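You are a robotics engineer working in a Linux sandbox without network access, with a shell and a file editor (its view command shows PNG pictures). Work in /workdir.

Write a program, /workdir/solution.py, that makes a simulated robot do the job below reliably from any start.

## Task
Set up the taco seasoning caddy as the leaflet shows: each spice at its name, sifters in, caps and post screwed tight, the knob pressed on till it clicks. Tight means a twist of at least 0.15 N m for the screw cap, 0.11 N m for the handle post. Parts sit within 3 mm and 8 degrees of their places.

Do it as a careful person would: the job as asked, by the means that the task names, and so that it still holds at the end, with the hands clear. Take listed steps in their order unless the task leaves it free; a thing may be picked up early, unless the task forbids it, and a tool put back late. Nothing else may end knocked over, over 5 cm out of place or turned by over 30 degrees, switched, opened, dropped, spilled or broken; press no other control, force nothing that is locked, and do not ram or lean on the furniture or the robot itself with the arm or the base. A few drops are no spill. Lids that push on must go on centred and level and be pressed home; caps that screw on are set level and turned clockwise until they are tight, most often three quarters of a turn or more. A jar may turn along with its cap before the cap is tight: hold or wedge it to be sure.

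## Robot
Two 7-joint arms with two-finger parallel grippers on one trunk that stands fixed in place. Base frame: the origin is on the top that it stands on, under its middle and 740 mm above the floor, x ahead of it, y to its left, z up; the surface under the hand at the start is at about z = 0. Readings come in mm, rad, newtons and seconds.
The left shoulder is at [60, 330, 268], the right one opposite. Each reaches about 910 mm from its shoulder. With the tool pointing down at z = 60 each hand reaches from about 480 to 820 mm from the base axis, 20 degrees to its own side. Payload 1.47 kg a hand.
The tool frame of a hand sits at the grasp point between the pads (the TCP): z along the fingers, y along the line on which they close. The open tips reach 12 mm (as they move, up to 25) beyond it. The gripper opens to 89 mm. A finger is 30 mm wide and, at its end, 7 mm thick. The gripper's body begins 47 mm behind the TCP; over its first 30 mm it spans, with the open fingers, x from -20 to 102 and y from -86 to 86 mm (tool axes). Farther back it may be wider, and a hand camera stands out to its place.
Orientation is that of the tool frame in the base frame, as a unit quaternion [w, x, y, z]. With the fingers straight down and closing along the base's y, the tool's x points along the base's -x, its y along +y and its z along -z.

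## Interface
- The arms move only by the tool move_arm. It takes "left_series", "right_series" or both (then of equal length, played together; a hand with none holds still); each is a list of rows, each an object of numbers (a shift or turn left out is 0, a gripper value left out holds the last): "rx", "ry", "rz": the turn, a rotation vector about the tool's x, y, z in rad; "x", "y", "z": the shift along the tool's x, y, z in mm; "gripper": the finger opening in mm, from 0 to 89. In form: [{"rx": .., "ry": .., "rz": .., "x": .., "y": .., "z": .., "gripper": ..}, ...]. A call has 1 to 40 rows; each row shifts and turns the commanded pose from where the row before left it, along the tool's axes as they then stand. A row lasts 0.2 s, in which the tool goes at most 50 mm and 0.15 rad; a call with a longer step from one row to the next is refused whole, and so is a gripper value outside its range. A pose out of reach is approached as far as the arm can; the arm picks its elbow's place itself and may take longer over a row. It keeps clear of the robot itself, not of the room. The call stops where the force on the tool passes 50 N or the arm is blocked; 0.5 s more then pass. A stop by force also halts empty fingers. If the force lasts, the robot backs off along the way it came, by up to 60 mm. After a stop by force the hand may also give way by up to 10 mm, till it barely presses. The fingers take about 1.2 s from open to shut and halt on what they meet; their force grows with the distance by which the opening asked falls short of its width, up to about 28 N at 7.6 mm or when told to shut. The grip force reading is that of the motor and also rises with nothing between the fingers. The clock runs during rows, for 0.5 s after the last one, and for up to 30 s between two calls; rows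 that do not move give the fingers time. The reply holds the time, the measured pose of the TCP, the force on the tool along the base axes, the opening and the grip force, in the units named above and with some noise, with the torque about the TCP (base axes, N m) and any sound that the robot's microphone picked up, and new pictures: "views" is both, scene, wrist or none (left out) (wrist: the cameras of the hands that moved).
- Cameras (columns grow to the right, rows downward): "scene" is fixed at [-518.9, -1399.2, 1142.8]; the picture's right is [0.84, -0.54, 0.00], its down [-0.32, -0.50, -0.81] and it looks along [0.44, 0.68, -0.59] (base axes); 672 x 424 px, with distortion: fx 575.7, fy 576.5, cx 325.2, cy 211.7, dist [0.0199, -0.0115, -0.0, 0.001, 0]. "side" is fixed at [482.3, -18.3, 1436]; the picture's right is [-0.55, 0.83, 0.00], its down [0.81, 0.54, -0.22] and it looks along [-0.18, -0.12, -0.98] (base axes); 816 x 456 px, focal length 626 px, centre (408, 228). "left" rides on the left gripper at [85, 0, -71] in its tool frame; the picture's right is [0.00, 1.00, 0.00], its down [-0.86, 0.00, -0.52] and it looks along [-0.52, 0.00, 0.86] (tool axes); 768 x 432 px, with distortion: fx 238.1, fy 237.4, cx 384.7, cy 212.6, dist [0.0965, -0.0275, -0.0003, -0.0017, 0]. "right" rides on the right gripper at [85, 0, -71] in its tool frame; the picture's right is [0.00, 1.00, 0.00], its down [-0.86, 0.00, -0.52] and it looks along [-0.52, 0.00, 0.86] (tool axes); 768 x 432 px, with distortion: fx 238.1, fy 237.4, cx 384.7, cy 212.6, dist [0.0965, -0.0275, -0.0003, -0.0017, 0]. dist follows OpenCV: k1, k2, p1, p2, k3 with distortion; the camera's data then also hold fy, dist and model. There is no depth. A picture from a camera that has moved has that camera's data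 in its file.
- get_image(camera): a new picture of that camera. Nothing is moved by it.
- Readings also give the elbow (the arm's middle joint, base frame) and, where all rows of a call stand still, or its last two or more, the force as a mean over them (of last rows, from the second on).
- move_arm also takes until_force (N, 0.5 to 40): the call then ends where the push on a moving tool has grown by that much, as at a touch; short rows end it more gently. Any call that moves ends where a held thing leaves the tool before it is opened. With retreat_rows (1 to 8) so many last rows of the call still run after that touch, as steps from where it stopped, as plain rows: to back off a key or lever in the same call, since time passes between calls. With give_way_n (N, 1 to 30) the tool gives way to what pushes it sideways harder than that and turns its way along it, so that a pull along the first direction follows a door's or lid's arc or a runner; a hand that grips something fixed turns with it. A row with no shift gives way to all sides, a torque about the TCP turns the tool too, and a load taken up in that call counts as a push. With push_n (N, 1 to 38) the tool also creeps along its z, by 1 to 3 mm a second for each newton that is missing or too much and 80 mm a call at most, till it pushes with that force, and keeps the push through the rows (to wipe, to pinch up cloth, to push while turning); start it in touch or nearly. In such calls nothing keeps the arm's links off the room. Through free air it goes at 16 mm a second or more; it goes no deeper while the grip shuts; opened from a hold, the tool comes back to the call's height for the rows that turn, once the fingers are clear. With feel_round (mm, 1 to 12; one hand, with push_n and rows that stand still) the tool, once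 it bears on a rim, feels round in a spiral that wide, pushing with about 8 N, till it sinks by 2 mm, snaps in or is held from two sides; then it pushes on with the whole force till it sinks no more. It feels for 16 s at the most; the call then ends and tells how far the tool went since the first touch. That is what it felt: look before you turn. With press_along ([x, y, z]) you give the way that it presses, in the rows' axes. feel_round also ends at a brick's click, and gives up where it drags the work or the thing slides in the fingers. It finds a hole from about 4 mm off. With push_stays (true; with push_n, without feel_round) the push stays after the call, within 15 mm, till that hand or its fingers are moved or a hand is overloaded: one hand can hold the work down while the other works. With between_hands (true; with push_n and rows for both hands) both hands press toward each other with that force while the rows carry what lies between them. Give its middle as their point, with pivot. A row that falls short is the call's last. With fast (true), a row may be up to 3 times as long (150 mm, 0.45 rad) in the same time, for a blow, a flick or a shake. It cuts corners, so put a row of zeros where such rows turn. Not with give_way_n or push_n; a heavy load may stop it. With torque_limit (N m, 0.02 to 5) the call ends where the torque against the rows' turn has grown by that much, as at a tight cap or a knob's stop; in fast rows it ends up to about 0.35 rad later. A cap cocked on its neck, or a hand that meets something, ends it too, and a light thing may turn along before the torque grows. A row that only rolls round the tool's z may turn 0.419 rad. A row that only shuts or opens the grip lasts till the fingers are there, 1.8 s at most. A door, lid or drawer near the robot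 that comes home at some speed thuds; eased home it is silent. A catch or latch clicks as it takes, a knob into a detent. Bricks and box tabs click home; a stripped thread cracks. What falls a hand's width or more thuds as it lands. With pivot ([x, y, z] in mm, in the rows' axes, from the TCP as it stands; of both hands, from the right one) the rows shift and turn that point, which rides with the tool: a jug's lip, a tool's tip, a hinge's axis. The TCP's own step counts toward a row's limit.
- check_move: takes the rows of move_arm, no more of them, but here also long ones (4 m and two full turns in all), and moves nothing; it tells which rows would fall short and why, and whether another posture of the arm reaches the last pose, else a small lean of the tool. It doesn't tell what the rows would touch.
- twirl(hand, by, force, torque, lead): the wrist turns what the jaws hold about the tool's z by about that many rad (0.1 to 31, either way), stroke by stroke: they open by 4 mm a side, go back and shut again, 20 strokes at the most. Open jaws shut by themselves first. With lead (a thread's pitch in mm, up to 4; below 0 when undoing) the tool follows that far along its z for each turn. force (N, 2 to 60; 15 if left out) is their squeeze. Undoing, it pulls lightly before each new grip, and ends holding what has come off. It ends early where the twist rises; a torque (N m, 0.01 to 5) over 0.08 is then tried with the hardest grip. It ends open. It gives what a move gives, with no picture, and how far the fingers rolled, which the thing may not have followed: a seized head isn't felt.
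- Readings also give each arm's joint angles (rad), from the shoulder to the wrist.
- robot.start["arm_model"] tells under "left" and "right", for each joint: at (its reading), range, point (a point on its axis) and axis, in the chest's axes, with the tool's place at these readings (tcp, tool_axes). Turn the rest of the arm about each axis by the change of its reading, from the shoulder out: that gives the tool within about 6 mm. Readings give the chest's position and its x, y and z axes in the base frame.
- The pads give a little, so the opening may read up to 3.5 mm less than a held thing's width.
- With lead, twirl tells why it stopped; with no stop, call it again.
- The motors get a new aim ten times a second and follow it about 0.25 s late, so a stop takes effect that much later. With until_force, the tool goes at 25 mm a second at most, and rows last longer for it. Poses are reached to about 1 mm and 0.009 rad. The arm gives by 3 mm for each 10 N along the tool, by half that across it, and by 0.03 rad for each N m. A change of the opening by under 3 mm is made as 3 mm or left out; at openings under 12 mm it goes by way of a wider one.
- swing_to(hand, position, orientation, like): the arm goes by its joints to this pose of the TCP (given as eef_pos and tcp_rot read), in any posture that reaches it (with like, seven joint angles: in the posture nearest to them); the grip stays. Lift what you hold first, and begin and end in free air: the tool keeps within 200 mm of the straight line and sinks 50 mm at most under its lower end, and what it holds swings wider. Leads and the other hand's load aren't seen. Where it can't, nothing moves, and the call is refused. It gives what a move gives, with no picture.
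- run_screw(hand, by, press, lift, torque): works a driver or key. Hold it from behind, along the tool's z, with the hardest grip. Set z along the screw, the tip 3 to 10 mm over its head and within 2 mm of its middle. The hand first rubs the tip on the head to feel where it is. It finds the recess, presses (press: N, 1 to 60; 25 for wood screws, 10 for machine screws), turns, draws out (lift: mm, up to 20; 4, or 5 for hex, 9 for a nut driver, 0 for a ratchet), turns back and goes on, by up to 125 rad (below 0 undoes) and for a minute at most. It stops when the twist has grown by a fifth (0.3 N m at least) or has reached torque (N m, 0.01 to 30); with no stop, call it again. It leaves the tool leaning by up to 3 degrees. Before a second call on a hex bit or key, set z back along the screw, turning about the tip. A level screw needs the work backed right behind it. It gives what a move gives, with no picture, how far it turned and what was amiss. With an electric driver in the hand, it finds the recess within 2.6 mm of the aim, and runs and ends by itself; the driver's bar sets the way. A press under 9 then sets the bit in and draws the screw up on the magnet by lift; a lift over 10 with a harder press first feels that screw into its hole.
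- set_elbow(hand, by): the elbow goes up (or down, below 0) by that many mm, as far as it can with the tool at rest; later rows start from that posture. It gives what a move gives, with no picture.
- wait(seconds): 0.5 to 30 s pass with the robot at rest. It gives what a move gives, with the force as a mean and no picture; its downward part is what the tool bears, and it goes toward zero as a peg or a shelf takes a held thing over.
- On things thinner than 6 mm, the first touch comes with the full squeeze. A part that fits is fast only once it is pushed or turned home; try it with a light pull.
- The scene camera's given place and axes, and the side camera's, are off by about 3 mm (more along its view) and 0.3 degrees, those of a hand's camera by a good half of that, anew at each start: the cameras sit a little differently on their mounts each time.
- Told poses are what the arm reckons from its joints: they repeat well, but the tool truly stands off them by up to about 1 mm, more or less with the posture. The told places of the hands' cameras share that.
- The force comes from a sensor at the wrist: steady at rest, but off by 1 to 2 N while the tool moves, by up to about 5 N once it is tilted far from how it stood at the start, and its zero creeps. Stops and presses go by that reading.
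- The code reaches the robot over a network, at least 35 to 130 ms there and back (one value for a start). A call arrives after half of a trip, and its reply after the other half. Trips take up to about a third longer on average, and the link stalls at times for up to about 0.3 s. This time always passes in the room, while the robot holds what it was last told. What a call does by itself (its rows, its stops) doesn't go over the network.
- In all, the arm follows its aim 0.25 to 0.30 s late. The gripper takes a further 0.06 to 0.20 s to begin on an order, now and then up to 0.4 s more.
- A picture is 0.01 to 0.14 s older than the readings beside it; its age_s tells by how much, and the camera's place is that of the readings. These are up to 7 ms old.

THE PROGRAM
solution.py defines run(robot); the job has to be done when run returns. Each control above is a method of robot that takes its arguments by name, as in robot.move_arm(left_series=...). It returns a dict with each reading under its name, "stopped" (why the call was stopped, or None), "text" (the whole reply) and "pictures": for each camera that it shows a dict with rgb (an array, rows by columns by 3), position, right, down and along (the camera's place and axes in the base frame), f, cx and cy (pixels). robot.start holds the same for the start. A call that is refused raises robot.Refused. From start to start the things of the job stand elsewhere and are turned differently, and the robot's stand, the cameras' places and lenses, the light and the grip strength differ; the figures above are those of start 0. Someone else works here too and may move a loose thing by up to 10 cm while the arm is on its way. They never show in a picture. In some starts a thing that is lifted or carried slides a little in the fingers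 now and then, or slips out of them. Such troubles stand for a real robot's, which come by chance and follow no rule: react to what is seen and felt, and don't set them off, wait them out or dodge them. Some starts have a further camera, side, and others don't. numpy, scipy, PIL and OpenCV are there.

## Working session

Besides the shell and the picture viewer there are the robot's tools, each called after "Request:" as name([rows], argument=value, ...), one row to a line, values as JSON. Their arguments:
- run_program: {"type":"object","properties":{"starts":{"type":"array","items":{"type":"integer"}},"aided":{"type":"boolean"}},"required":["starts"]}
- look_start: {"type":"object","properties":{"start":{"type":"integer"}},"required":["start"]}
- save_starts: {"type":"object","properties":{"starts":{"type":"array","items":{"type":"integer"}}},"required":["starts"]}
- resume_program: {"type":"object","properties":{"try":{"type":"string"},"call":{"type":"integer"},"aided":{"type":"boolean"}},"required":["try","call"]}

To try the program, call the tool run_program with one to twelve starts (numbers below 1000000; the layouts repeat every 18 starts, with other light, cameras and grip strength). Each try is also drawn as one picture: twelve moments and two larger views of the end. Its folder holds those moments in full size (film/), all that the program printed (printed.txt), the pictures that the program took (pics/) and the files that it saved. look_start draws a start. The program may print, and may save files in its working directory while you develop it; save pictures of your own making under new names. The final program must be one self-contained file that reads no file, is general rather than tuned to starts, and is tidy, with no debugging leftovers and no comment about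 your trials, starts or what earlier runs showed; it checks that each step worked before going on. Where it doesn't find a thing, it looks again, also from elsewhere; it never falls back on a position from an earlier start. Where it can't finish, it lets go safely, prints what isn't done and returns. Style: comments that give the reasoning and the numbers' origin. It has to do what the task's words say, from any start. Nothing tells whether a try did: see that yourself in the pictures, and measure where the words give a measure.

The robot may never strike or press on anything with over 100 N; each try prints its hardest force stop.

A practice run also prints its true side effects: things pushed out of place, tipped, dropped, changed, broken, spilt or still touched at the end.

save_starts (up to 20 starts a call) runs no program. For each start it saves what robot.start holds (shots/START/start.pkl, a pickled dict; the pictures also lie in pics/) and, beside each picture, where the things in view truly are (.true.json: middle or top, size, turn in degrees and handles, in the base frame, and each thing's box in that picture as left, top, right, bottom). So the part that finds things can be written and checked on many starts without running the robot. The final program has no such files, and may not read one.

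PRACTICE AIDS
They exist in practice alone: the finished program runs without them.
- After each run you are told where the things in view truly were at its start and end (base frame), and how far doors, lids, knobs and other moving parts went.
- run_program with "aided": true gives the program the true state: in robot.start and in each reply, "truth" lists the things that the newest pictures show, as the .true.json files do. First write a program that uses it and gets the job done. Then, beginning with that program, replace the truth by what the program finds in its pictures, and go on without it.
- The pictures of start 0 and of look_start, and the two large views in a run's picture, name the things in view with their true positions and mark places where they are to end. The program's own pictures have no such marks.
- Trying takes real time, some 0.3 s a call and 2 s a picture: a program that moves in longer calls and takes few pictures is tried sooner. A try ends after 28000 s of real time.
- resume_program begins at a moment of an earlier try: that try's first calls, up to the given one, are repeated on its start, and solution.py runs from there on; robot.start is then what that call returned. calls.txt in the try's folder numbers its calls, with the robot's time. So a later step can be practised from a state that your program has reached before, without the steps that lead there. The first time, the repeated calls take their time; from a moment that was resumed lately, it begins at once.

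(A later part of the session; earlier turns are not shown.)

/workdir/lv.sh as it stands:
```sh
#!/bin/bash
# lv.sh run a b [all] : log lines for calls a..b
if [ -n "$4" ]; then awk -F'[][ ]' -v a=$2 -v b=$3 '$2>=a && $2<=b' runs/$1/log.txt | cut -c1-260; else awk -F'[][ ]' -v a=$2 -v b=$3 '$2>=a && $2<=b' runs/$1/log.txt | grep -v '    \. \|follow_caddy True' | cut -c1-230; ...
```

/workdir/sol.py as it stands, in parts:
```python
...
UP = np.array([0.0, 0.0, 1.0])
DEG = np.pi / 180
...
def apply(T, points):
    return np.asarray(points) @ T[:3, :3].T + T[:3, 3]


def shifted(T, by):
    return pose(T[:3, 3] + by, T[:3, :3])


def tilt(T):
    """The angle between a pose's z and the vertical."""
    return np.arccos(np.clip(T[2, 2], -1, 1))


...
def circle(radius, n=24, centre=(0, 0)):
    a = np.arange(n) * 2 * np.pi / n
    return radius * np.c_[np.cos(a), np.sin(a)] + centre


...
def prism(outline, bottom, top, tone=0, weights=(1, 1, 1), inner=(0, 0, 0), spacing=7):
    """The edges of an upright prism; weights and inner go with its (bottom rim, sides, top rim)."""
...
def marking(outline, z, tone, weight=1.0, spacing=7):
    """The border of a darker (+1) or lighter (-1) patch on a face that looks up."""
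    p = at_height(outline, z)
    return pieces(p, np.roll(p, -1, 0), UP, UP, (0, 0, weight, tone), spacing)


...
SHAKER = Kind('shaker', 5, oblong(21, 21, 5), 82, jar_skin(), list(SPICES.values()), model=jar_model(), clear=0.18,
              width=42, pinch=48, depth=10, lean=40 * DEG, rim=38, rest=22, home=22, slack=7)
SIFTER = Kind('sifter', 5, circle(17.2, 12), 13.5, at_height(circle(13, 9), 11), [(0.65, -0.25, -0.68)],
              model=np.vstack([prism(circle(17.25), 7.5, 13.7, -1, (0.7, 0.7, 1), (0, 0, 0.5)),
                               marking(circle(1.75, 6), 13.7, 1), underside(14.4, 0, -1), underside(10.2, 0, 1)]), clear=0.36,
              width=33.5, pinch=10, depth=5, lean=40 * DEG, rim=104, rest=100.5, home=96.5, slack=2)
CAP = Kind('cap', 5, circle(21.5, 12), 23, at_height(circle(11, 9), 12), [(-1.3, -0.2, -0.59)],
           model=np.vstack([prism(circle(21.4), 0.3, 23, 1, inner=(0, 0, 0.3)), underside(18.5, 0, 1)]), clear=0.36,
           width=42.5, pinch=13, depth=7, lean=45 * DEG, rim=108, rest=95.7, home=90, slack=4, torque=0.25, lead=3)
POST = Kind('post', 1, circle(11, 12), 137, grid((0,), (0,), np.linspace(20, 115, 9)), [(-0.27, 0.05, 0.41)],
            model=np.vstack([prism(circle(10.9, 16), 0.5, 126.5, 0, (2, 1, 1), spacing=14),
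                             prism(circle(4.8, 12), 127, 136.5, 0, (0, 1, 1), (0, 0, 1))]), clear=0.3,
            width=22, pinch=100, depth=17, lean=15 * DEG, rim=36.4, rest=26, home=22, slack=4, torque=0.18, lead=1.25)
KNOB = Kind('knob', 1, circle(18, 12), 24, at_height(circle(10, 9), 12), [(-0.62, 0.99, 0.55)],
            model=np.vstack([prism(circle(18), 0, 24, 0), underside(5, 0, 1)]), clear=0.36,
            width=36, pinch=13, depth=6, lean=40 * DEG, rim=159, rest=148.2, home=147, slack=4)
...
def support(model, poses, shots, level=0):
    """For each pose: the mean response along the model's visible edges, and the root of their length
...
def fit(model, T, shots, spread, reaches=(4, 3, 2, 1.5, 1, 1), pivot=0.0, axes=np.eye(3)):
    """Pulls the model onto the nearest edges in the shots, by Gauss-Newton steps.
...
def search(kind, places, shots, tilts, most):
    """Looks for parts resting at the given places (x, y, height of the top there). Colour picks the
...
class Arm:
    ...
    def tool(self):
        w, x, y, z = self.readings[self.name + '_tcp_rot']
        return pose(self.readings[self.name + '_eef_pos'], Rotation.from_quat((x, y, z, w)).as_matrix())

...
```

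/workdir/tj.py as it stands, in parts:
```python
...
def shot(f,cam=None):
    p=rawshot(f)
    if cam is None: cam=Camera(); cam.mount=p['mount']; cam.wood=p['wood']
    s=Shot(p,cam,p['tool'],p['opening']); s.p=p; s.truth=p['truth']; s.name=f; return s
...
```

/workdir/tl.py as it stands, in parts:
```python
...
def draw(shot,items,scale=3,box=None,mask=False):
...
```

```bash
cd /workdir; grep -h 'TROUBLE' runs/019_start{18,20}/log.txt | cut -c1-140; echo; n=$(grep -n 'choose == post' runs/019_start27/log.txt | head -1 | sed 's/.*:\[\([0-9]*\) .*/\1/'); grep TROUBLE runs/019_start27/log.txt | head -3 | cut -c1-140; grep 'choose == post' runs/019_start27/log.txt | head -1; awk '/choose == post/{f=1} f' runs/019_start27/log.txt | grep -v '    \. \|follow_caddy True' | cut -c1-190
```

```text
[183 322s] TROUBLE in advance the CHILLI was set down for a better grasp
[218 402s] TROUBLE in advance the CHILLI was set down for a better grasp
[518 1046s] TROUBLE in advance the cap was set down for a better grasp
[420 833s] TROUBLE in carry the left hand fell 13 mm short
[454 899s] TROUBLE in carry the post slipped in the fingers
[491 980s] TROUBLE in advance the post was set down for a better grasp

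[49 101s] TROUBLE in pick the CHILLI slipped in the fingers
[164 262s] TROUBLE in carry the CHILLI slipped in the fingers
[200 331s] TROUBLE in advance the CHILLI was set down for a better grasp
[543 1059s] choose == post: post [435.2 351.6  75.1] left at [435.3 352.  114.5] yaw -75 slant 1 play 14 straight True 
[543 1059s] choose == post: post [435.2 351.6  75.1] left at [435.3 352.  114.5] yaw -75 slant 1 play 14 straight True 
[548 1066s] refit post [435.3 350.6  75.5] tilt 0.0 q 0.61 last 0.53 err [ 0.3 -0.4 -0.5] handle tilt 0 
[551 1071s] refit post [435.5 350.5  75.5] tilt 0.0 q 0.57 last 0.49 err [ 0.5 -0.5 -0.5] handle tilt 0 
[552 1072s] take_hold post foot [  0.3  -0.  109. ] lean -0.0 
[555 1080s] check_slide foot [  0.3   0.  113.9] q 0.12 err [ 2.8  7.3 22.2] handle tilt 8 
[589 1282s] insert post foot at [-3.4 -4.3  3.6] (1.2s)
[595 1294s] seat inspect new post off [ 0.7  0.3 -2.9] tilt 1.1 q 0.03 rating 0.6 n 2 err [21.1 22.  46.6] handle tilt 79
[595 1294s] TROUBLE in inspect the post does not sit right
the post does not sit right; looking again
[615 1315s] seat look_again new post off [ 3.5  2.3 -3.2] tilt 0.4 q 0.13 rating 2.1 n 2 err [24.3 25.  46.3] handle tilt 79
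[615 1315s] take_stock post[324,-23,46]/79/r11. (38.4s)
[615 1315s] choose NONE (4.3s)
[660 1403s] take_stock post[324,-23,46]/80/r14. (128.6s)
[660 1403s] choose NONE (4.6s)
[660 1403s] TROUBLE in advance no post is to be found or grasped
no post is to be found or grasped; looking again
[681 1458s] seat look_again new post off [ 5.4  1.8 -4.4] tilt 2.4 q 0.08 rating 1.3 n 2 err [24.2 23.3 45.1] handle tilt 79
[681 1458s] take_stock post[323,-23,45]/83/r11 knob[439,-415,11]/3/r9. (51.0s)
[681 1458s] choose NONE (4.6s)
[726 1543s] take_stock post[204,-251,12]/91/r8. (131.3s)
[726 1543s] choose == post: post [ 204.4 -251.2   11.7] right at [ 204.2 -213.8   37.3] yaw 90 slant 41 play 14 straight False 
[731 1580s] TROUBLE in refit the post is not where it was seen
the post is not where it was seen; looking again
[754 1607s] seat look_again new post off [ 0.2  1.2 -3.8] tilt 1.2 q 0.08 rating 1.2 n 2 err [21.8 23.2 45.7] handle tilt 79
[754 1607s] take_stock post[337,-137,7]/93/r8 knob[439,-415,11]/3/r9. (48.9s)
[754 1607s] choose NONE 
[799 1692s] take_stock post[324,-23,46]/81/r14. (128.8s)
[799 1692s] choose NONE (4.6s)
[799 1692s] TROUBLE in advance no post is to be found or grasped
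no post is to be found or grasped; looking again
[820 1748s] seat look_again new post off [ 3.6  1.6 -3.1] tilt 0.6 q 0.15 rating 2.4 n 2 err [24.2 24.8 46.4] handle tilt 79
[820 1748s] take_stock post[324,-23,46]/80/r12. (44.1s)
[820 1748s] choose NONE (4.2s)
[865 1836s] take_stock post[324,-23,46]/80/r14. (109.8s)
[865 1836s] choose NONE (3.7s)
[865 1836s] TROUBLE in advance no post is to be found or grasped
no post is to be found or grasped; looking again
[886 1893s] seat look_again new post off [-4.9  0.8  0.7] tilt 4.4 q 0.08 rating 1.3 n 2 err [21.2 22.6 50. ] handle tilt 79
[886 1893s] take_stock post[324,-23,46]/81/r12 knob[439,-416,11]/4/r9. (18.0s)
[886 1893s] choose NONE (4.0s)
[931 1970s] take_stock post[323,-23,46]/82/r13. (120.6s)
[931 1970s] choose NONE (4.1s)
[931 1970s] TROUBLE in advance no post is to be found or grasped
Stopped: no post is to be found or grasped
Not done: post, knob
[934 2006s] END cpu 990 real 3688 pics 337 MB 995
```

```bash
cd /workdir; ./lv.sh 019_start27 552 596 all | cut -c1-175 | sed 's/.press_along.: \[[^]]*\], //' | head -50; python3 - <<'E'
from tj import *
run='runs/019_start27'
ims=[]
for n in (555,593,595):
    s=shot(f'{run}/s{n:04d}.pkl'); ims.append(draw(s,[],1))
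s=shot(f'{run}/s0613.pkl'); ims.append(draw(s,[],1))
cv2.imwrite('tmp/a.png',np.vstack([np.hstack(ims[:2]),np.hstack(ims[2:])]))
E
```

```text
[552 1072s]    . l move_ 1  [435.3, 350.7, 116.0] F [0.5, 0.5, 0.3] w 21.6 j3,7 [0.077, -1.375] 
[552 1072s] take_hold post foot [  0.3  -0.  109. ] lean -0.0 
[553 1073s]    . l move_ 3  [435.4, 350.8, 140.9] F [-0.2, 0.3, -0.4] w 21.6 j3,7 [0.073, -1.379] 
[554 1080s]    . l move_ 24  [344.9, 0.2, 160.6] F [0.1, 0.4, -0.3] w 21.6 j3,7 [1.044, 2.224] 
[555 1080s] check_slide foot [  0.3   0.  113.9] q 0.12 err [ 2.8  7.3 22.2] handle tilt 8 
[555 1080s] follow_caddy True [344.94, -0.09] 36.06 q 0.54 
[556 1080s]    . l move_ 1  [344.9, -0.6, 159.4] F [-0.2, 0.5, -0.4] w 21.6 j3,7 [1.045, 2.231] 
[557 1081s]    . l move_ 5 {'until_force': 4} [345.5, -0.4, 158.4] F [0.0, 0.2, 0.2] w 21.6 j3,7 [1.044, 2.234] stopped in row 2 (left hand): TOUCH
[558 1099s]    . l move_ 3 {'push_n': 8, 'feel_round': 3} [348.6, -2.0, 155.9] F [-2.6, 2.3
[559 1100s]    . l move_ 5 {'push_n': 2, 'give_way_n': 1} [348.1, -1.0, 156.1] F [-1.1, 0.8
[560 1117s]    . l move_ 3 {'push_n': 8, 'feel_round': 3} [348.9, -4.0, 154.3] F [-0.8, 1.3, 
[561 1119s]    . l move_ 5 {'push_n': 2, 'give_way_n': 1} [348.3, -3.4, 154.1] F [0.0, 0.4, 0
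[562 1136s]    . l move_ 3 {'push_n': 8, 'feel_round': 3} [350.1, -2.4, 152.7] F [-2.6, 2.4, 7
[563 1137s]    . l move_ 5 {'push_n': 2, 'give_way_n': 1} [349.5, -0.8, 152.4] F [-0.9, 1.3, 3
[564 1154s]    . l move_ 3 {'push_n': 8, 'feel_round': 3} [351.9, -1.6, 151.1] F [-1.7, 2.3, 7.
[565 1156s]    . l move_ 5 {'push_n': 2, 'give_way_n': 1} [350.3, -1.3, 151.0] F [-0.4, 0.7, 0.
[566 1157s]    . l move_ 1  [351.3, -1.1, 154.2] F [-0.3, 0.6, -0.3] w 21.6 j3,7 [0.932, 2.238] 
[567 1158s]    . l move_ 1  [349.0, 0.8, 157.7] F [0.0, 0.5, -0.6] w 21.6 j3,7 [0.932, 2.244] 
[568 1159s]    . l move_ 5 {'until_force': 4} [348.6, 0.0, 151.5] F [0.2, 0.5, 0.4] w 21.6 j3,7 [0.934, 2.26] stopped in row 4 (left hand): TOUCH
[569 1176s]    . l move_ 3 {'push_n': 8, 'feel_round': 3} [349.0, -3.3, 150.1] F [1.0, 1.4,
[570 1178s]    . l move_ 5 {'push_n': 2, 'give_way_n': 1} [348.2, -2.8, 149.9] F [-2.1, 0.5
[571 1195s]    . l move_ 3 {'push_n': 8, 'feel_round': 3} [348.7, -5.9, 148.9] F [-0.1, 0.7, 
[572 1196s]    . l move_ 5 {'push_n': 2, 'give_way_n': 1} [347.8, -5.6, 149.0] F [0.6, 1.4, 2
[573 1197s]    . l move_ 2  [347.6, -5.3, 155.0] F [0.2, -0.3, -0.6] w 21.6 j3,7 [0.878, 2.267] 
[574 1198s]    . l move_ 2  [346.7, 2.4, 157.4] F [0.0, -1.3, -0.5] w 21.6 j3,7 [0.866, 2.227] 
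[575 1200s]    . l move_ 5 {'until_force': 4} [346.3, 2.6, 148.6] F [0.0, -0.4, 0.9] w 21.6 j3,7 [0.867, 2.239] stopped in row 4 (left hand): TOUCH
[576 1217s]    . l move_ 3 {'push_n': 8, 'feel_round': 3} [347.9, 4.2, 146.9] F [-0.7, 1.3,
[577 1218s]    . l move_ 5 {'push_n': 2, 'give_way_n': 1} [346.4, 5.7, 146.9] F [0.0, 1.3, 
[578 1235s]    . l move_ 3 {'push_n': 8, 'feel_round': 3} [345.2, 5.5, 145.6] F [1.3, -0.5, 6.
[579 1237s]    . l move_ 5 {'push_n': 2, 'give_way_n': 1} [343.8, 5.5, 145.7] F [0.0, 0.3, 4.2
[580 1238s]    . l move_ 2  [342.7, 5.8, 154.9] F [-0.1, 0.4, 0.2] w 21.6 j3,7 [0.822, 2.239] 
[581 1239s]    . l move_ 2  [342.0, 2.7, 157.3] F [0.4, 0.5, 0.1] w 21.6 j3,7 [0.822, 2.241] 
[582 1240s]    . l move_ 5 {'until_force': 4} [341.2, 2.7, 145.7] F [-0.2, 0.5, 1.3] w 21.6 j3,7 [0.826, 2.262] stopped in row 5 (left hand): TOUCH
[583 1258s]    . l move_ 3 {'push_n': 8, 'feel_round': 3} [340.9, 0.6, 144.5] F [1.1, 2.9, 
[584 1259s]    . l move_ 5 {'push_n': 2, 'give_way_n': 1} [339.3, 0.9, 144.6] F [-0.3, 0.7,
[585 1260s]    . l move_ 3  [339.7, 0.7, 154.7] F [0.2, 0.6, -0.3] w 21.6 j3,7 [0.805, 2.255] 
[586 1261s]    . l move_ 2  [342.6, -2.4, 157.7] F [0.4, 0.4, -0.1] w 21.6 j3,7 [0.806, 2.262] 
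[587 1263s]    . l move_ 5 {'until_force': 4} [343.0, -2.2, 144.4] F [-0.1, 0.5, 0.8] w 21.6 j3,7 [0.806, 2.285] stopped in row 5 (left hand): TOUCH
[588 1280s]    . l move_ 3 {'push_n': 8, 'feel_round': 3} [341.9, -4.1, 143.4] F [1.9, 2.2,
[589 1282s]    . l move_ 5 {'push_n': 2, 'give_way_n': 1} [341.2, -3.7, 143.4] F [0.0, 1.2,
[589 1282s] insert post foot at [-3.4 -4.3  3.6] (1.2s)
[590 1288s]    . l move_ 32 {'push_n': 6, 'torque_limit': 0.18} [340.2, -4.3, 143.6] F [-0.5, 
[591 1290s]    . l move_ 1  [340.0, -4.2, 143.5] F [0.2, 0.1, 0.3] w 30.4 j3,7 [0.784, -2.155] 
[592 1292s]    . l move_ 6  [340.5, -5.1, 221.4] F [0.3, 0.8, -0.3] w 30.4 j3,7 [0.745, -2.251] 
[594 1294s]    . l swing   [340.9, -24.7, 179.7] F [-0.1, 0.4, 0.0] w 30.4 j3,7 [0.298, -0.834] 
[595 1294s] follow_caddy True [345.25, -0.27] 36.08 q 0.51 
[595 1294s] seat inspect new post off [ 0.7  0.3 -2.9] tilt 1.1 q 0.03 rating 0.6 n 2 err [21.1 22.  46.6] handle tilt 79
[595 1294s] TROUBLE in inspect the post does not sit right
[596 1296s]    . l move_ 1  [341.0, -24.6, 179.6] F [-0.2, 0.3, -0.1] w 42.4 j3,7 [0.297, -0.834] 
```

View /workdir/tmp/a.png

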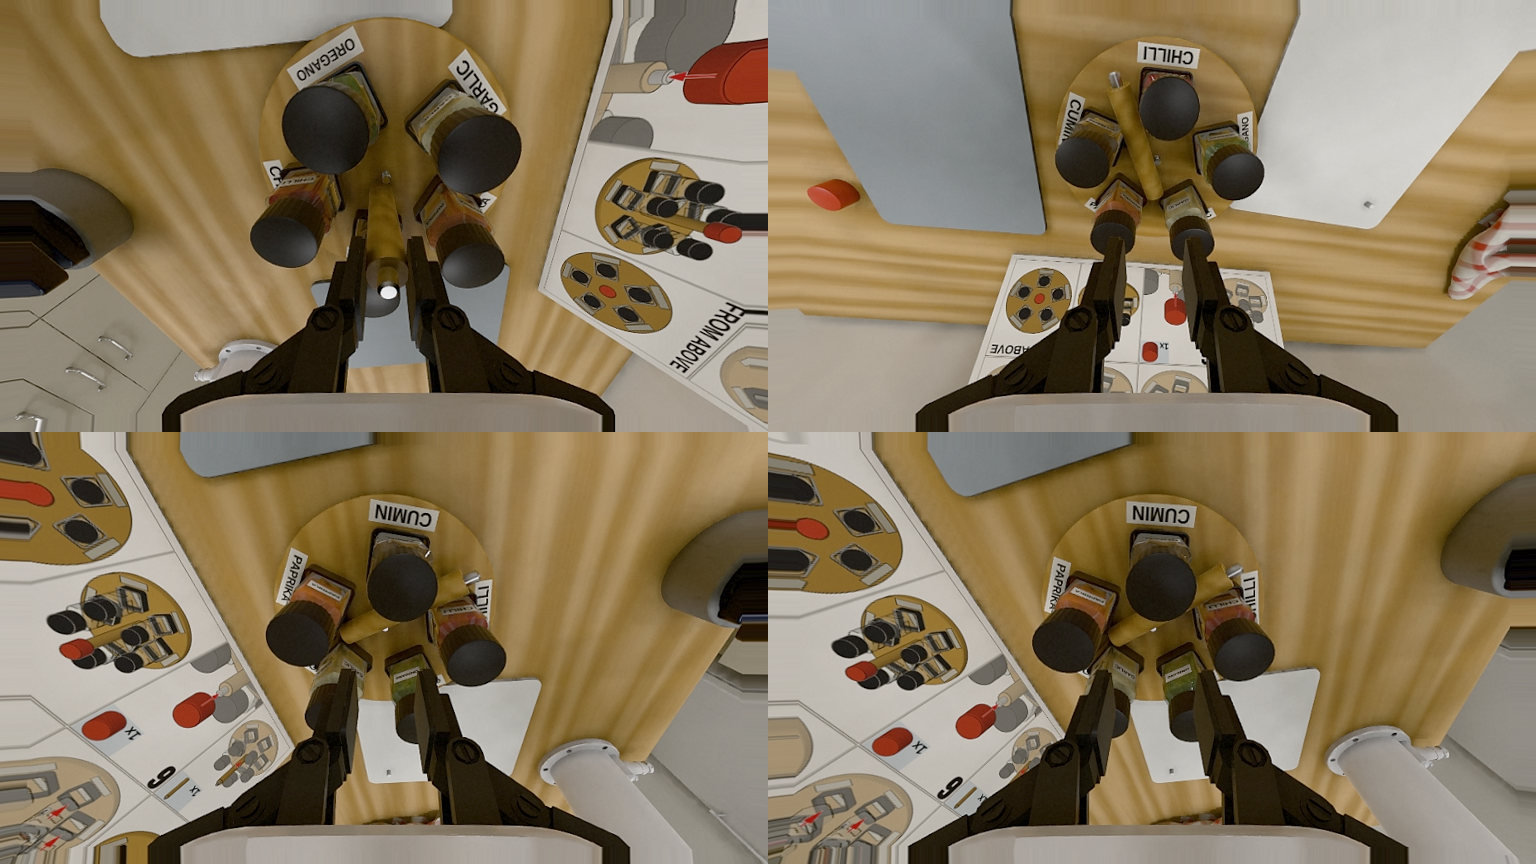

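```bash
cd /workdir; ./lv.sh 019_start20 418 423 all | cut -c1-250; ./lv.sh 019_start20 452 456 all | cut -c1-200; echo; ./lv.sh 019_start27 48 52 all | cut -c1-150; python3 - <<'E'
import glob,re,collections
import numpy as np
d=collections.defaultdict(list)
for f in glob.glob('runs/01[689]_start*/log.txt'):
    for l in open(f):
        m=re.search(r'take_hold (\w+)',l)
        if m: k=m.group(1); k='jar' if k.isupper() else k
        m=re.search(r'check_slide .* q ([-\d.]+)',l)
        if m: d[k].append(float(m.group(1)))
for k,v in d.items(): print(k,len(v),sorted(v)[:8],np.median(v))
E
grep -h "'lead': 1.25" runs/01[4689]_start*/log.txt | sed 's/.*rolled: //' | cut -c1-18 | tr '\n' ';'; grep -h "torque_limit': 0.18" -A1 runs/01[689]_start*/log.txt | sed 's/.*0.18}//' | cut -c1-110 | head -12
```

```text
[418 826s]    . l move_ 3  [439.8, 339.2, 140.4] F [0.8, 0.2, -0.2] w 21.6 j3,7 [0.058, -1.347] 
[419 832s]    . l move_ 24  [345.9, -4.7, 170.1] F [-3.2, 0.2, 21.8] w 22.4 j3,7 [1.005, 2.232] 
[420 833s]    . l move_ 1  [343.8, 0.2, 183.6] F [0.4, 0.3, -0.3] w 22.0 j3,7 [0.983, 2.19] 
[420 833s] TROUBLE in carry the left hand fell 13 mm short
[421 834s]    . l move_ 3  [344.7, 0.4, 204.3] F [0.5, 0.1, -0.3] w 22.0 j3,7 [0.962, 2.164] 
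[422 841s]    . l move_ 25  [569.3, 334.7, 129.2] F [0.4, 0.1, -0.2] w 21.6 j3,7 [0.443, 1.501] 
[423 842s]    . l move_ 6 {'until_force': 3} [568.8, 334.7, 124.0] F [0.2, 0.3, 0.5] w 21.6 j3,7 [0.44, 1.503] stopped in row 3 (left hand): TOUCH
[452 896s]    . l move_ 1  [575.0, 404.9, 36.7] F [0.4, 0.3, 0.4] w 22.0 j3,7 [0.021, 0.668] 
[452 896s] take_hold post foot [-58.2  -0.   93.8] lean 45.3 
[453 897s]    . l move_ 3  [574.4, 404.7, 61.5] F [0.2, 0.3, -0.4] w 22.0 j3,7 [0.019, 0.693] 
[454 899s]    . l move_ 20  [566.8, 379.8, 105.3] F [0.3, 0.2, 0.1] w 0.0 j3,7 [-0.044, 0.836] stopped in row 7 (left hand): the held thing left the tool; the commanded pose is now the measured one
[454 899s] TROUBLE in carry the post slipped in the fingers
[455 900s]    . l move_ 1  [566.8, 379.6, 105.3] F [0.4, 0.3, 0.4] w 0.0 j3,7 [-0.042, 0.834] 
[456 901s]    . l move_ 1  [566.8, 379.5, 105.2] F [0.4, 0.2, 0.4] w 12.0 j3,7 [-0.042, 0.834] 

[48 100s]    . l move_ 1  [436.9, 244.3, 69.5] F [-0.2, -0.1, 0.5] w 42.0 j3,7 [0.11, -0.283] 
[48 100s] take_hold CHILLI foot [-0.5  0.  62.5] lean -0.0 
[49 101s]    . l move_ 3  [437.2, 244.6, 95.1] F [-0.5, 0.5, 2.4] w 35.2 j3,7 [0.108, -0.293] stopped in row 3 (left hand): the held thing left the to
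[49 101s] TROUBLE in pick the CHILLI slipped in the fingers
[50 103s]    . l move_ 1  [437.4, 244.5, 95.1] F [-1.1, 0.4, 2.5] w 35.2 j3,7 [0.108, -0.293] 
[51 104s]    . l move_ 14 {'until_force': 3} [437.5, 244.5, 95.1] F [-0.1, 0.3, 0.6] w 35.2 j3,7 [0.108, -0.293] stopped in row 2 (left hand): TOUCH
[52 105s]    . l move_ 1  [437.4, 244.6, 95.1] F [0.0, 0.2, -0.1] w 47.2 j3,7 [0.108, -0.293] 
jar 55 [0.18, 0.19, 0.21, 0.24, 0.27, 0.29, 0.31, 0.31] 0.5
sifter 37 [-0.04, 0.02, 0.03, 0.06, 0.06, 0.07, 0.11, 0.11] 0.17
cap 37 [0.12, 0.27, 0.28, 0.29, 0.31, 0.33, 0.37, 0.37] 0.5
post 8 [0.12, 0.12, 0.21, 0.21, 0.25, 0.3, 0.31, 0.32] 0.22999999999999998
knob 6 [0.35, 0.5, 0.54, 0.57, 0.57, 0.61] 0.5549999999999999
13.945 strokes: 6 ;13.404 strokes: 6 ;13.753 strokes: 6 ;14.765 strokes: 7 ;14.172 strokes: 7 ;14.19 strokes: 7 s;13.753 strokes: 6 ;13.771 strokes: 6 ;14.172 strokes: 7 ; [345.4, -99.7, 131.9] F [-3.5, 0.6, 5.0] w 21.6 j3,7 [1.148, -1.813] 
[452 903s]    . l move_ 1  [345.2, -99.5, 131.8] F [-0.7, -0.1, -0.5] w 30.4 j3,7 [1.15, -1.812] 
--
 [294.7, 51.0, 133.0] F [2.5, 3.1, 6.0] w 21.6 j3,7 [0.641, -1.655] 
[513 1105s]    . l move_ 1  [294.7, 51.1, 132.9] F [1.3, -0.1, 0.9] w 30.4 j3,7 [0.641, -1.656] 
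--
 [345.1, -0.4, 133.4] F [0.3, 4.9, 5.8] w 21.7 j3,7 [0.269, -2.059] stops so far: 1, the hardest at 50 N
[466 934s]    . l move_ 1  [345.1, -0.3, 133.3] F [0.5, -0.8, 0.0] w 30.4 j3,7 [0.271, -2.063] stops so far: 1
--
 [343.8, 0.3, 132.0] F [-2.6, 4.4, 4.5] w 21.6 j3,7 [0.997, -2.032] 
[586 1144s]    . l move_ 1  [343.8, 0.4, 132.0] F [-0.7, -0.2, -0.6] w 30.4 j3,7 [0.997, -2.033] 
--
```

```bash
cd /workdir; cat > t18.py <<'E'
from tj import *
def held_shots(kind):
    out=[]
    for run in sorted(glob.glob('runs/01[689]_start*')):
        if not os.path.exists(run+'/log.txt'): continue
        k=None
        for l in open(run+'/log.txt'):
            m=re.search(r'take_hold (\w+)',l)
            if m: k='shaker' if m.group(1).isupper() else m.group(1)
            m=re.match(r'\[(\d+) \d+s\] check_slide .* q ([-\d.]+)(.*)',l)
            if m and k==kind.name: out.append((f'{run}/s{int(m.group(1)):04d}.pkl',float(m.group(2)),m.group(3)))
    return out
if __name__=='__main__':
    ims=[]
    for f,q,e in held_shots(POST):
        s=shot(f); T=s.tool@s.p['held'][1]; print(f[5:],q,e)
        ims.append(draw(s,[(POST.model,T)],3,mask=True)[420:1080,1152-190:1152+190])
    ims=[cv2.resize(i,(253,440)) for i in ims]
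    r2=[]
    for kind,idx in ((SHAKER,(0,1,30)),(SIFTER,(0,20)),(CAP,(0,20)),(KNOB,(0,))):
        h=sorted(held_shots(kind),key=lambda a:a[1])
        for i in idx:
            f,q,e=h[i]; s=shot(f); T=s.tool@s.p['held'][1]; print(f[5:],q,e)
            r2.append(cv2.resize(draw(s,[(kind.model,T)],3,mask=True)[420:1080,1152-190:1152+190],(253,440)))
    cv2.imwrite('tmp/a.png',np.vstack([np.hstack(ims[:8]),np.hstack(r2)]))
E
python3 t18.py
```

```text
016_start5/s0446.pkl 0.12  err [-0.2  0.1 -0.5] handle tilt 0 
016_start7/s0509.pkl 0.31  err [-0.2  1.8 -1.7] handle tilt 0 
018_start1009/s0462.pkl 0.32  err [-0.3 -1.5 -0.3] handle tilt 1 
018_start3/s0580.pkl 0.21  err [-0.5 -0.3 -0.1] handle tilt 0 
018_start8/s0478.pkl 0.21  err [0.2 0.4 0.2] handle tilt 0 
019_start18/s0585.pkl 0.3  err [ 0.7 -1.   0. ] handle tilt 0 
019_start20/s0523.pkl 0.25  err [-0.8  0.1  0.2] handle tilt 0 
019_start27/s0555.pkl 0.12  err [ 2.8  7.3 22.2] handle tilt 8 
018_start1009/s0086.pkl 0.18  err [ 1.  -0.3 -0.1] cumin tilt 0 
019_start18/s0051.pkl 0.19  err [-0.6 -1.3  0.1] paprika tilt 0 
019_start27/s0125.pkl 0.51  err [-0.1  0.5  0.2] garlic tilt 0 
019_start20/s0152.pkl -0.04  err [-0.1  0.4 -0.2] sifter tilt 0 
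018_start8/s0289.pkl 0.18  err [ 0.9 -0.   0.2] sifter tilt 0 
019_start20/s0363.pkl 0.12  err [-0.4  0.7 -3.7] screw tilt 0 
016_start7/s0452.pkl 0.52  err [ 0.  -1.  -0.1] screw tilt 0 
016_start7/s0538.pkl 0.35   
```

View /workdir/tmp/a.png

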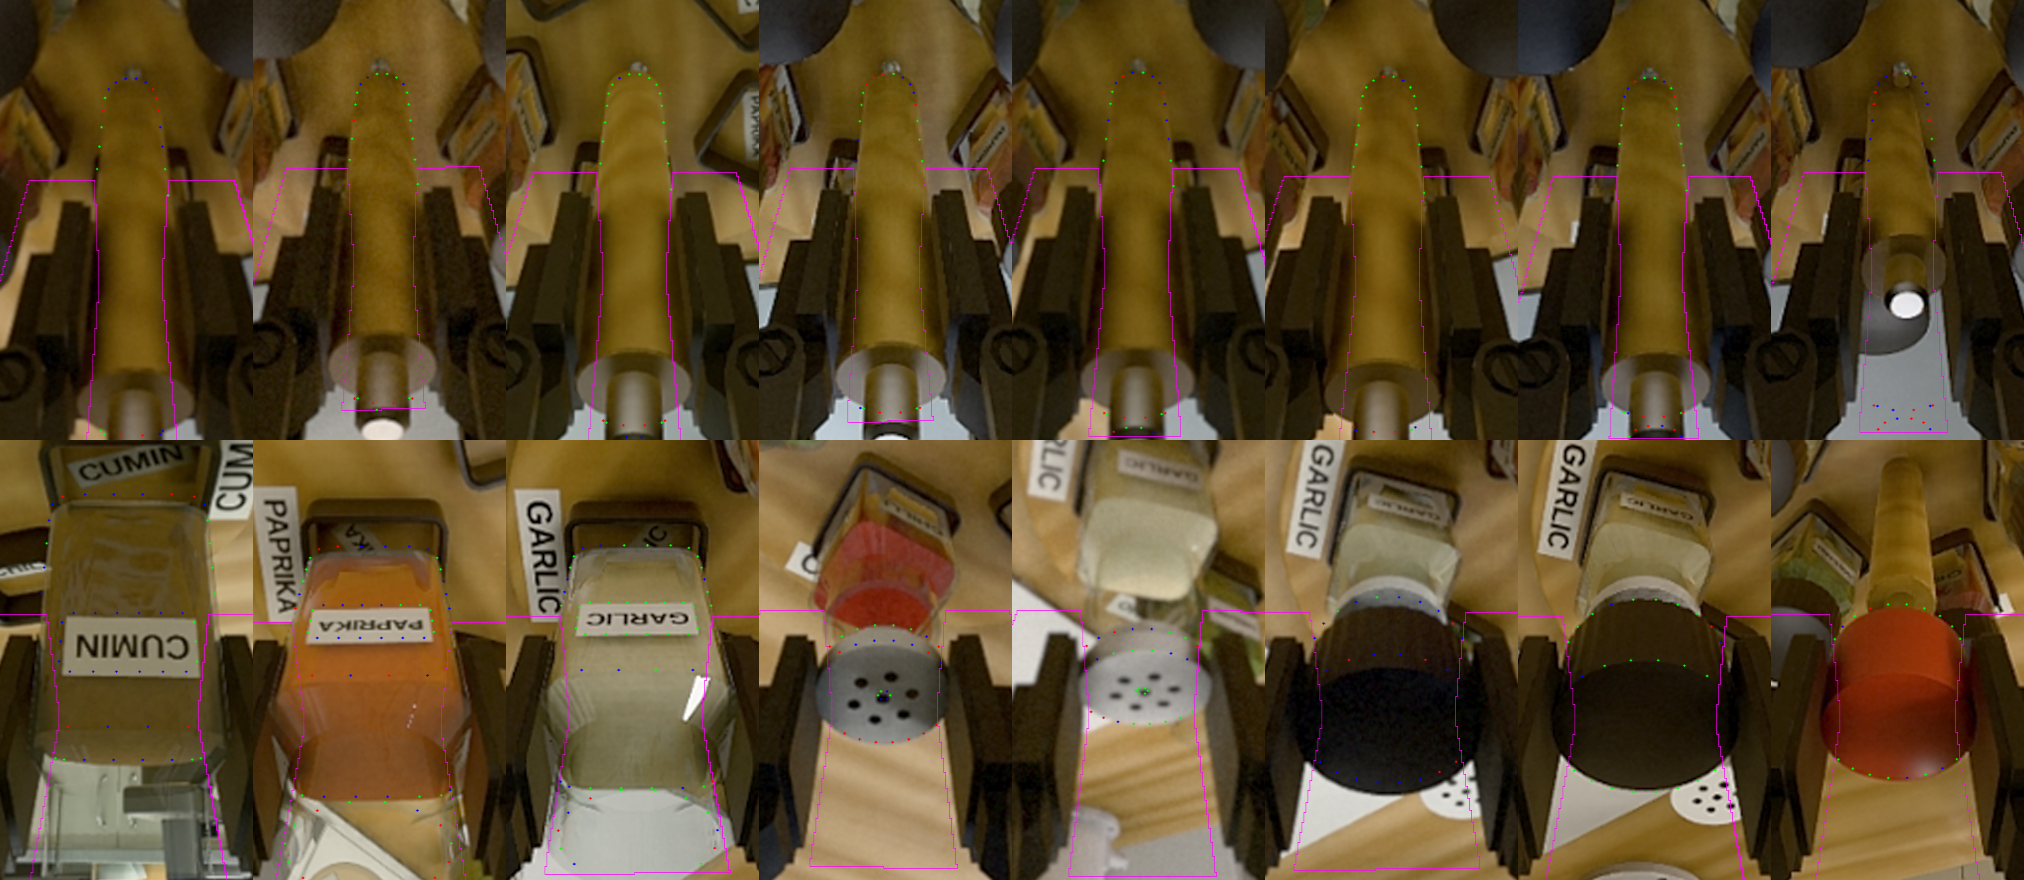

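```bash
cd /workdir; cat > t19.py <<'E'
from t18 import *
top=np.vstack([marking(circle(10.9,24),126.5,0,1,3),prism(circle(4.8,16),127,136.5,0,(0,1,1),(0,0,1),3)])
full=np.vstack([prism(circle(10.9, 16), 0.5, 126.5, 0, (2, 1, 1), (0,0,1), spacing=14), prism(circle(4.8, 12), 127, 136.5, 0, (0, 1, 1), (0, 0, 1))])
ims=[]
for f,q,e in held_shots(POST):
    s=shot(f); T=s.tool@s.p['held'][1]; s.depth[:]=5000
    if 'start27' in f: T=shifted(T,4.9*UP)
    print(f[5:],e)
    for m in (top,full):
        fits=np.array([fit(m,shifted(T,-d*UP),[s],(2,0.5,3,0,0.05),(6,4,3,2,1.5,1),100,s.tool[:3,:3])[0] for d in range(0,45,3)])
        mean=support(m,fits,[s])[0]; i=mean.argmax()
        print('   ',(mean*100).round().astype(int),'pinch moved',(s.tool[:3,:3].T@(apply(fits[i],100*UP)-apply(T,100*UP))).round(1),'tilt',round(tilt(fits[i])/DEG,1))
    ims.append(cv2.resize(draw(s,[(full,fits[i])],3)[420:1296,1152-190:1152+190],(253,584)))
cv2.imwrite('tmp/a.png',np.hstack(ims))
E
python3 t19.py
```

```text
016_start5/s0446.pkl  err [-0.2  0.1 -0.5] handle tilt 0 
    [40 34  6  9 11 11  5  8  5  5  2  2  3  7  7] pinch moved [ 0.5  0.6 -0.2] tilt 2.0
    [36 30 24 25 27 27 29 31 24 20 20 23 21 19 19] pinch moved [-0.8  0.7  0.4] tilt 0.1
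016_start7/s0509.pkl  err [-0.2  1.8 -1.7] handle tilt 0 
    [42 36 10 10 10 20 19  7  7  6  7  1  1  4  7] pinch moved [ 0.3 -0.2 -1.2] tilt 2.8
    [40 38 28 32 32 31 31 24 26 23 20 20 19 24 21] pinch moved [ 1.  -0.2 -0.1] tilt 0.4
018_start1009/s0462.pkl  err [-0.3 -1.5 -0.3] handle tilt 1 
    [43 40  7  9  9 17 16  8  8  6  8  8  8  7 10] pinch moved [-0.3  0.  -1.4] tilt 5.0
    [43 42 28 27 28 31 31 28 30 24 27 26 27 24 27] pinch moved [ 0.9 -0.1  0.3] tilt 0.5
018_start3/s0580.pkl  err [-0.5 -0.3 -0.1] handle tilt 0 
    [42 36  8  9 10  9  8  4  5  4  0  2  5  3  8] pinch moved [-0.1  0.2 -1.8] tilt 3.7
    [39 36 28 25 28 26 27 26 26 22 22 23 23 23 24] pinch moved [0.1 0.4 0.2] tilt 0.6
018_start8/s0478.pkl  err [0.2 0.4 0.2] handle tilt 0 
    [37 41  6  5  5 11 11  9  8  2  1  2  3  4  7] pinch moved [0.1 0.5 1.2] tilt 2.4
    [37 38 25 23 26 30 31 27 28 21 17 21 18 17 19] pinch moved [-1.6  0.5  1.5] tilt 0.1
019_start18/s0585.pkl  err [ 0.7 -1.   0. ] handle tilt 0 
    [36 37  3  7  7  8  7  5  6  2 -2  0  4  6  7] pinch moved [ 0.6 -0.4  0.9] tilt 1.9
    [44 43 27 26 25 29 28 24 24 20 20 21 20 21 21] pinch moved [-0.3 -0.4  0.7] tilt 0.4
019_start20/s0523.pkl  err [-0.8  0.1  0.2] handle tilt 0 
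    [38 39  7  8  8 13  5  8  6  8  3  3  2  3  7] pinch moved [-0.6  0.3  0.7] tilt 1.9
    [38 38 26 28 28 26 23 26 24 24 25 24 23 16 22] pinch moved [-0.5  0.4 -0.1] tilt 0.1
019_start27/s0555.pkl  err [ 2.8  7.3 22.2] handle tilt 8 
    [ 4  9  9  1  5  7  7  3  8  5 28 28 28 27 13] pinch moved [ 0.4  0.4 32.9] tilt 0.2
    [24 24 25 20 21 23 23 19 26 24 23 22 20 20 16] pinch moved [ 1.3 -0.8 22.6] tilt 2.7
```

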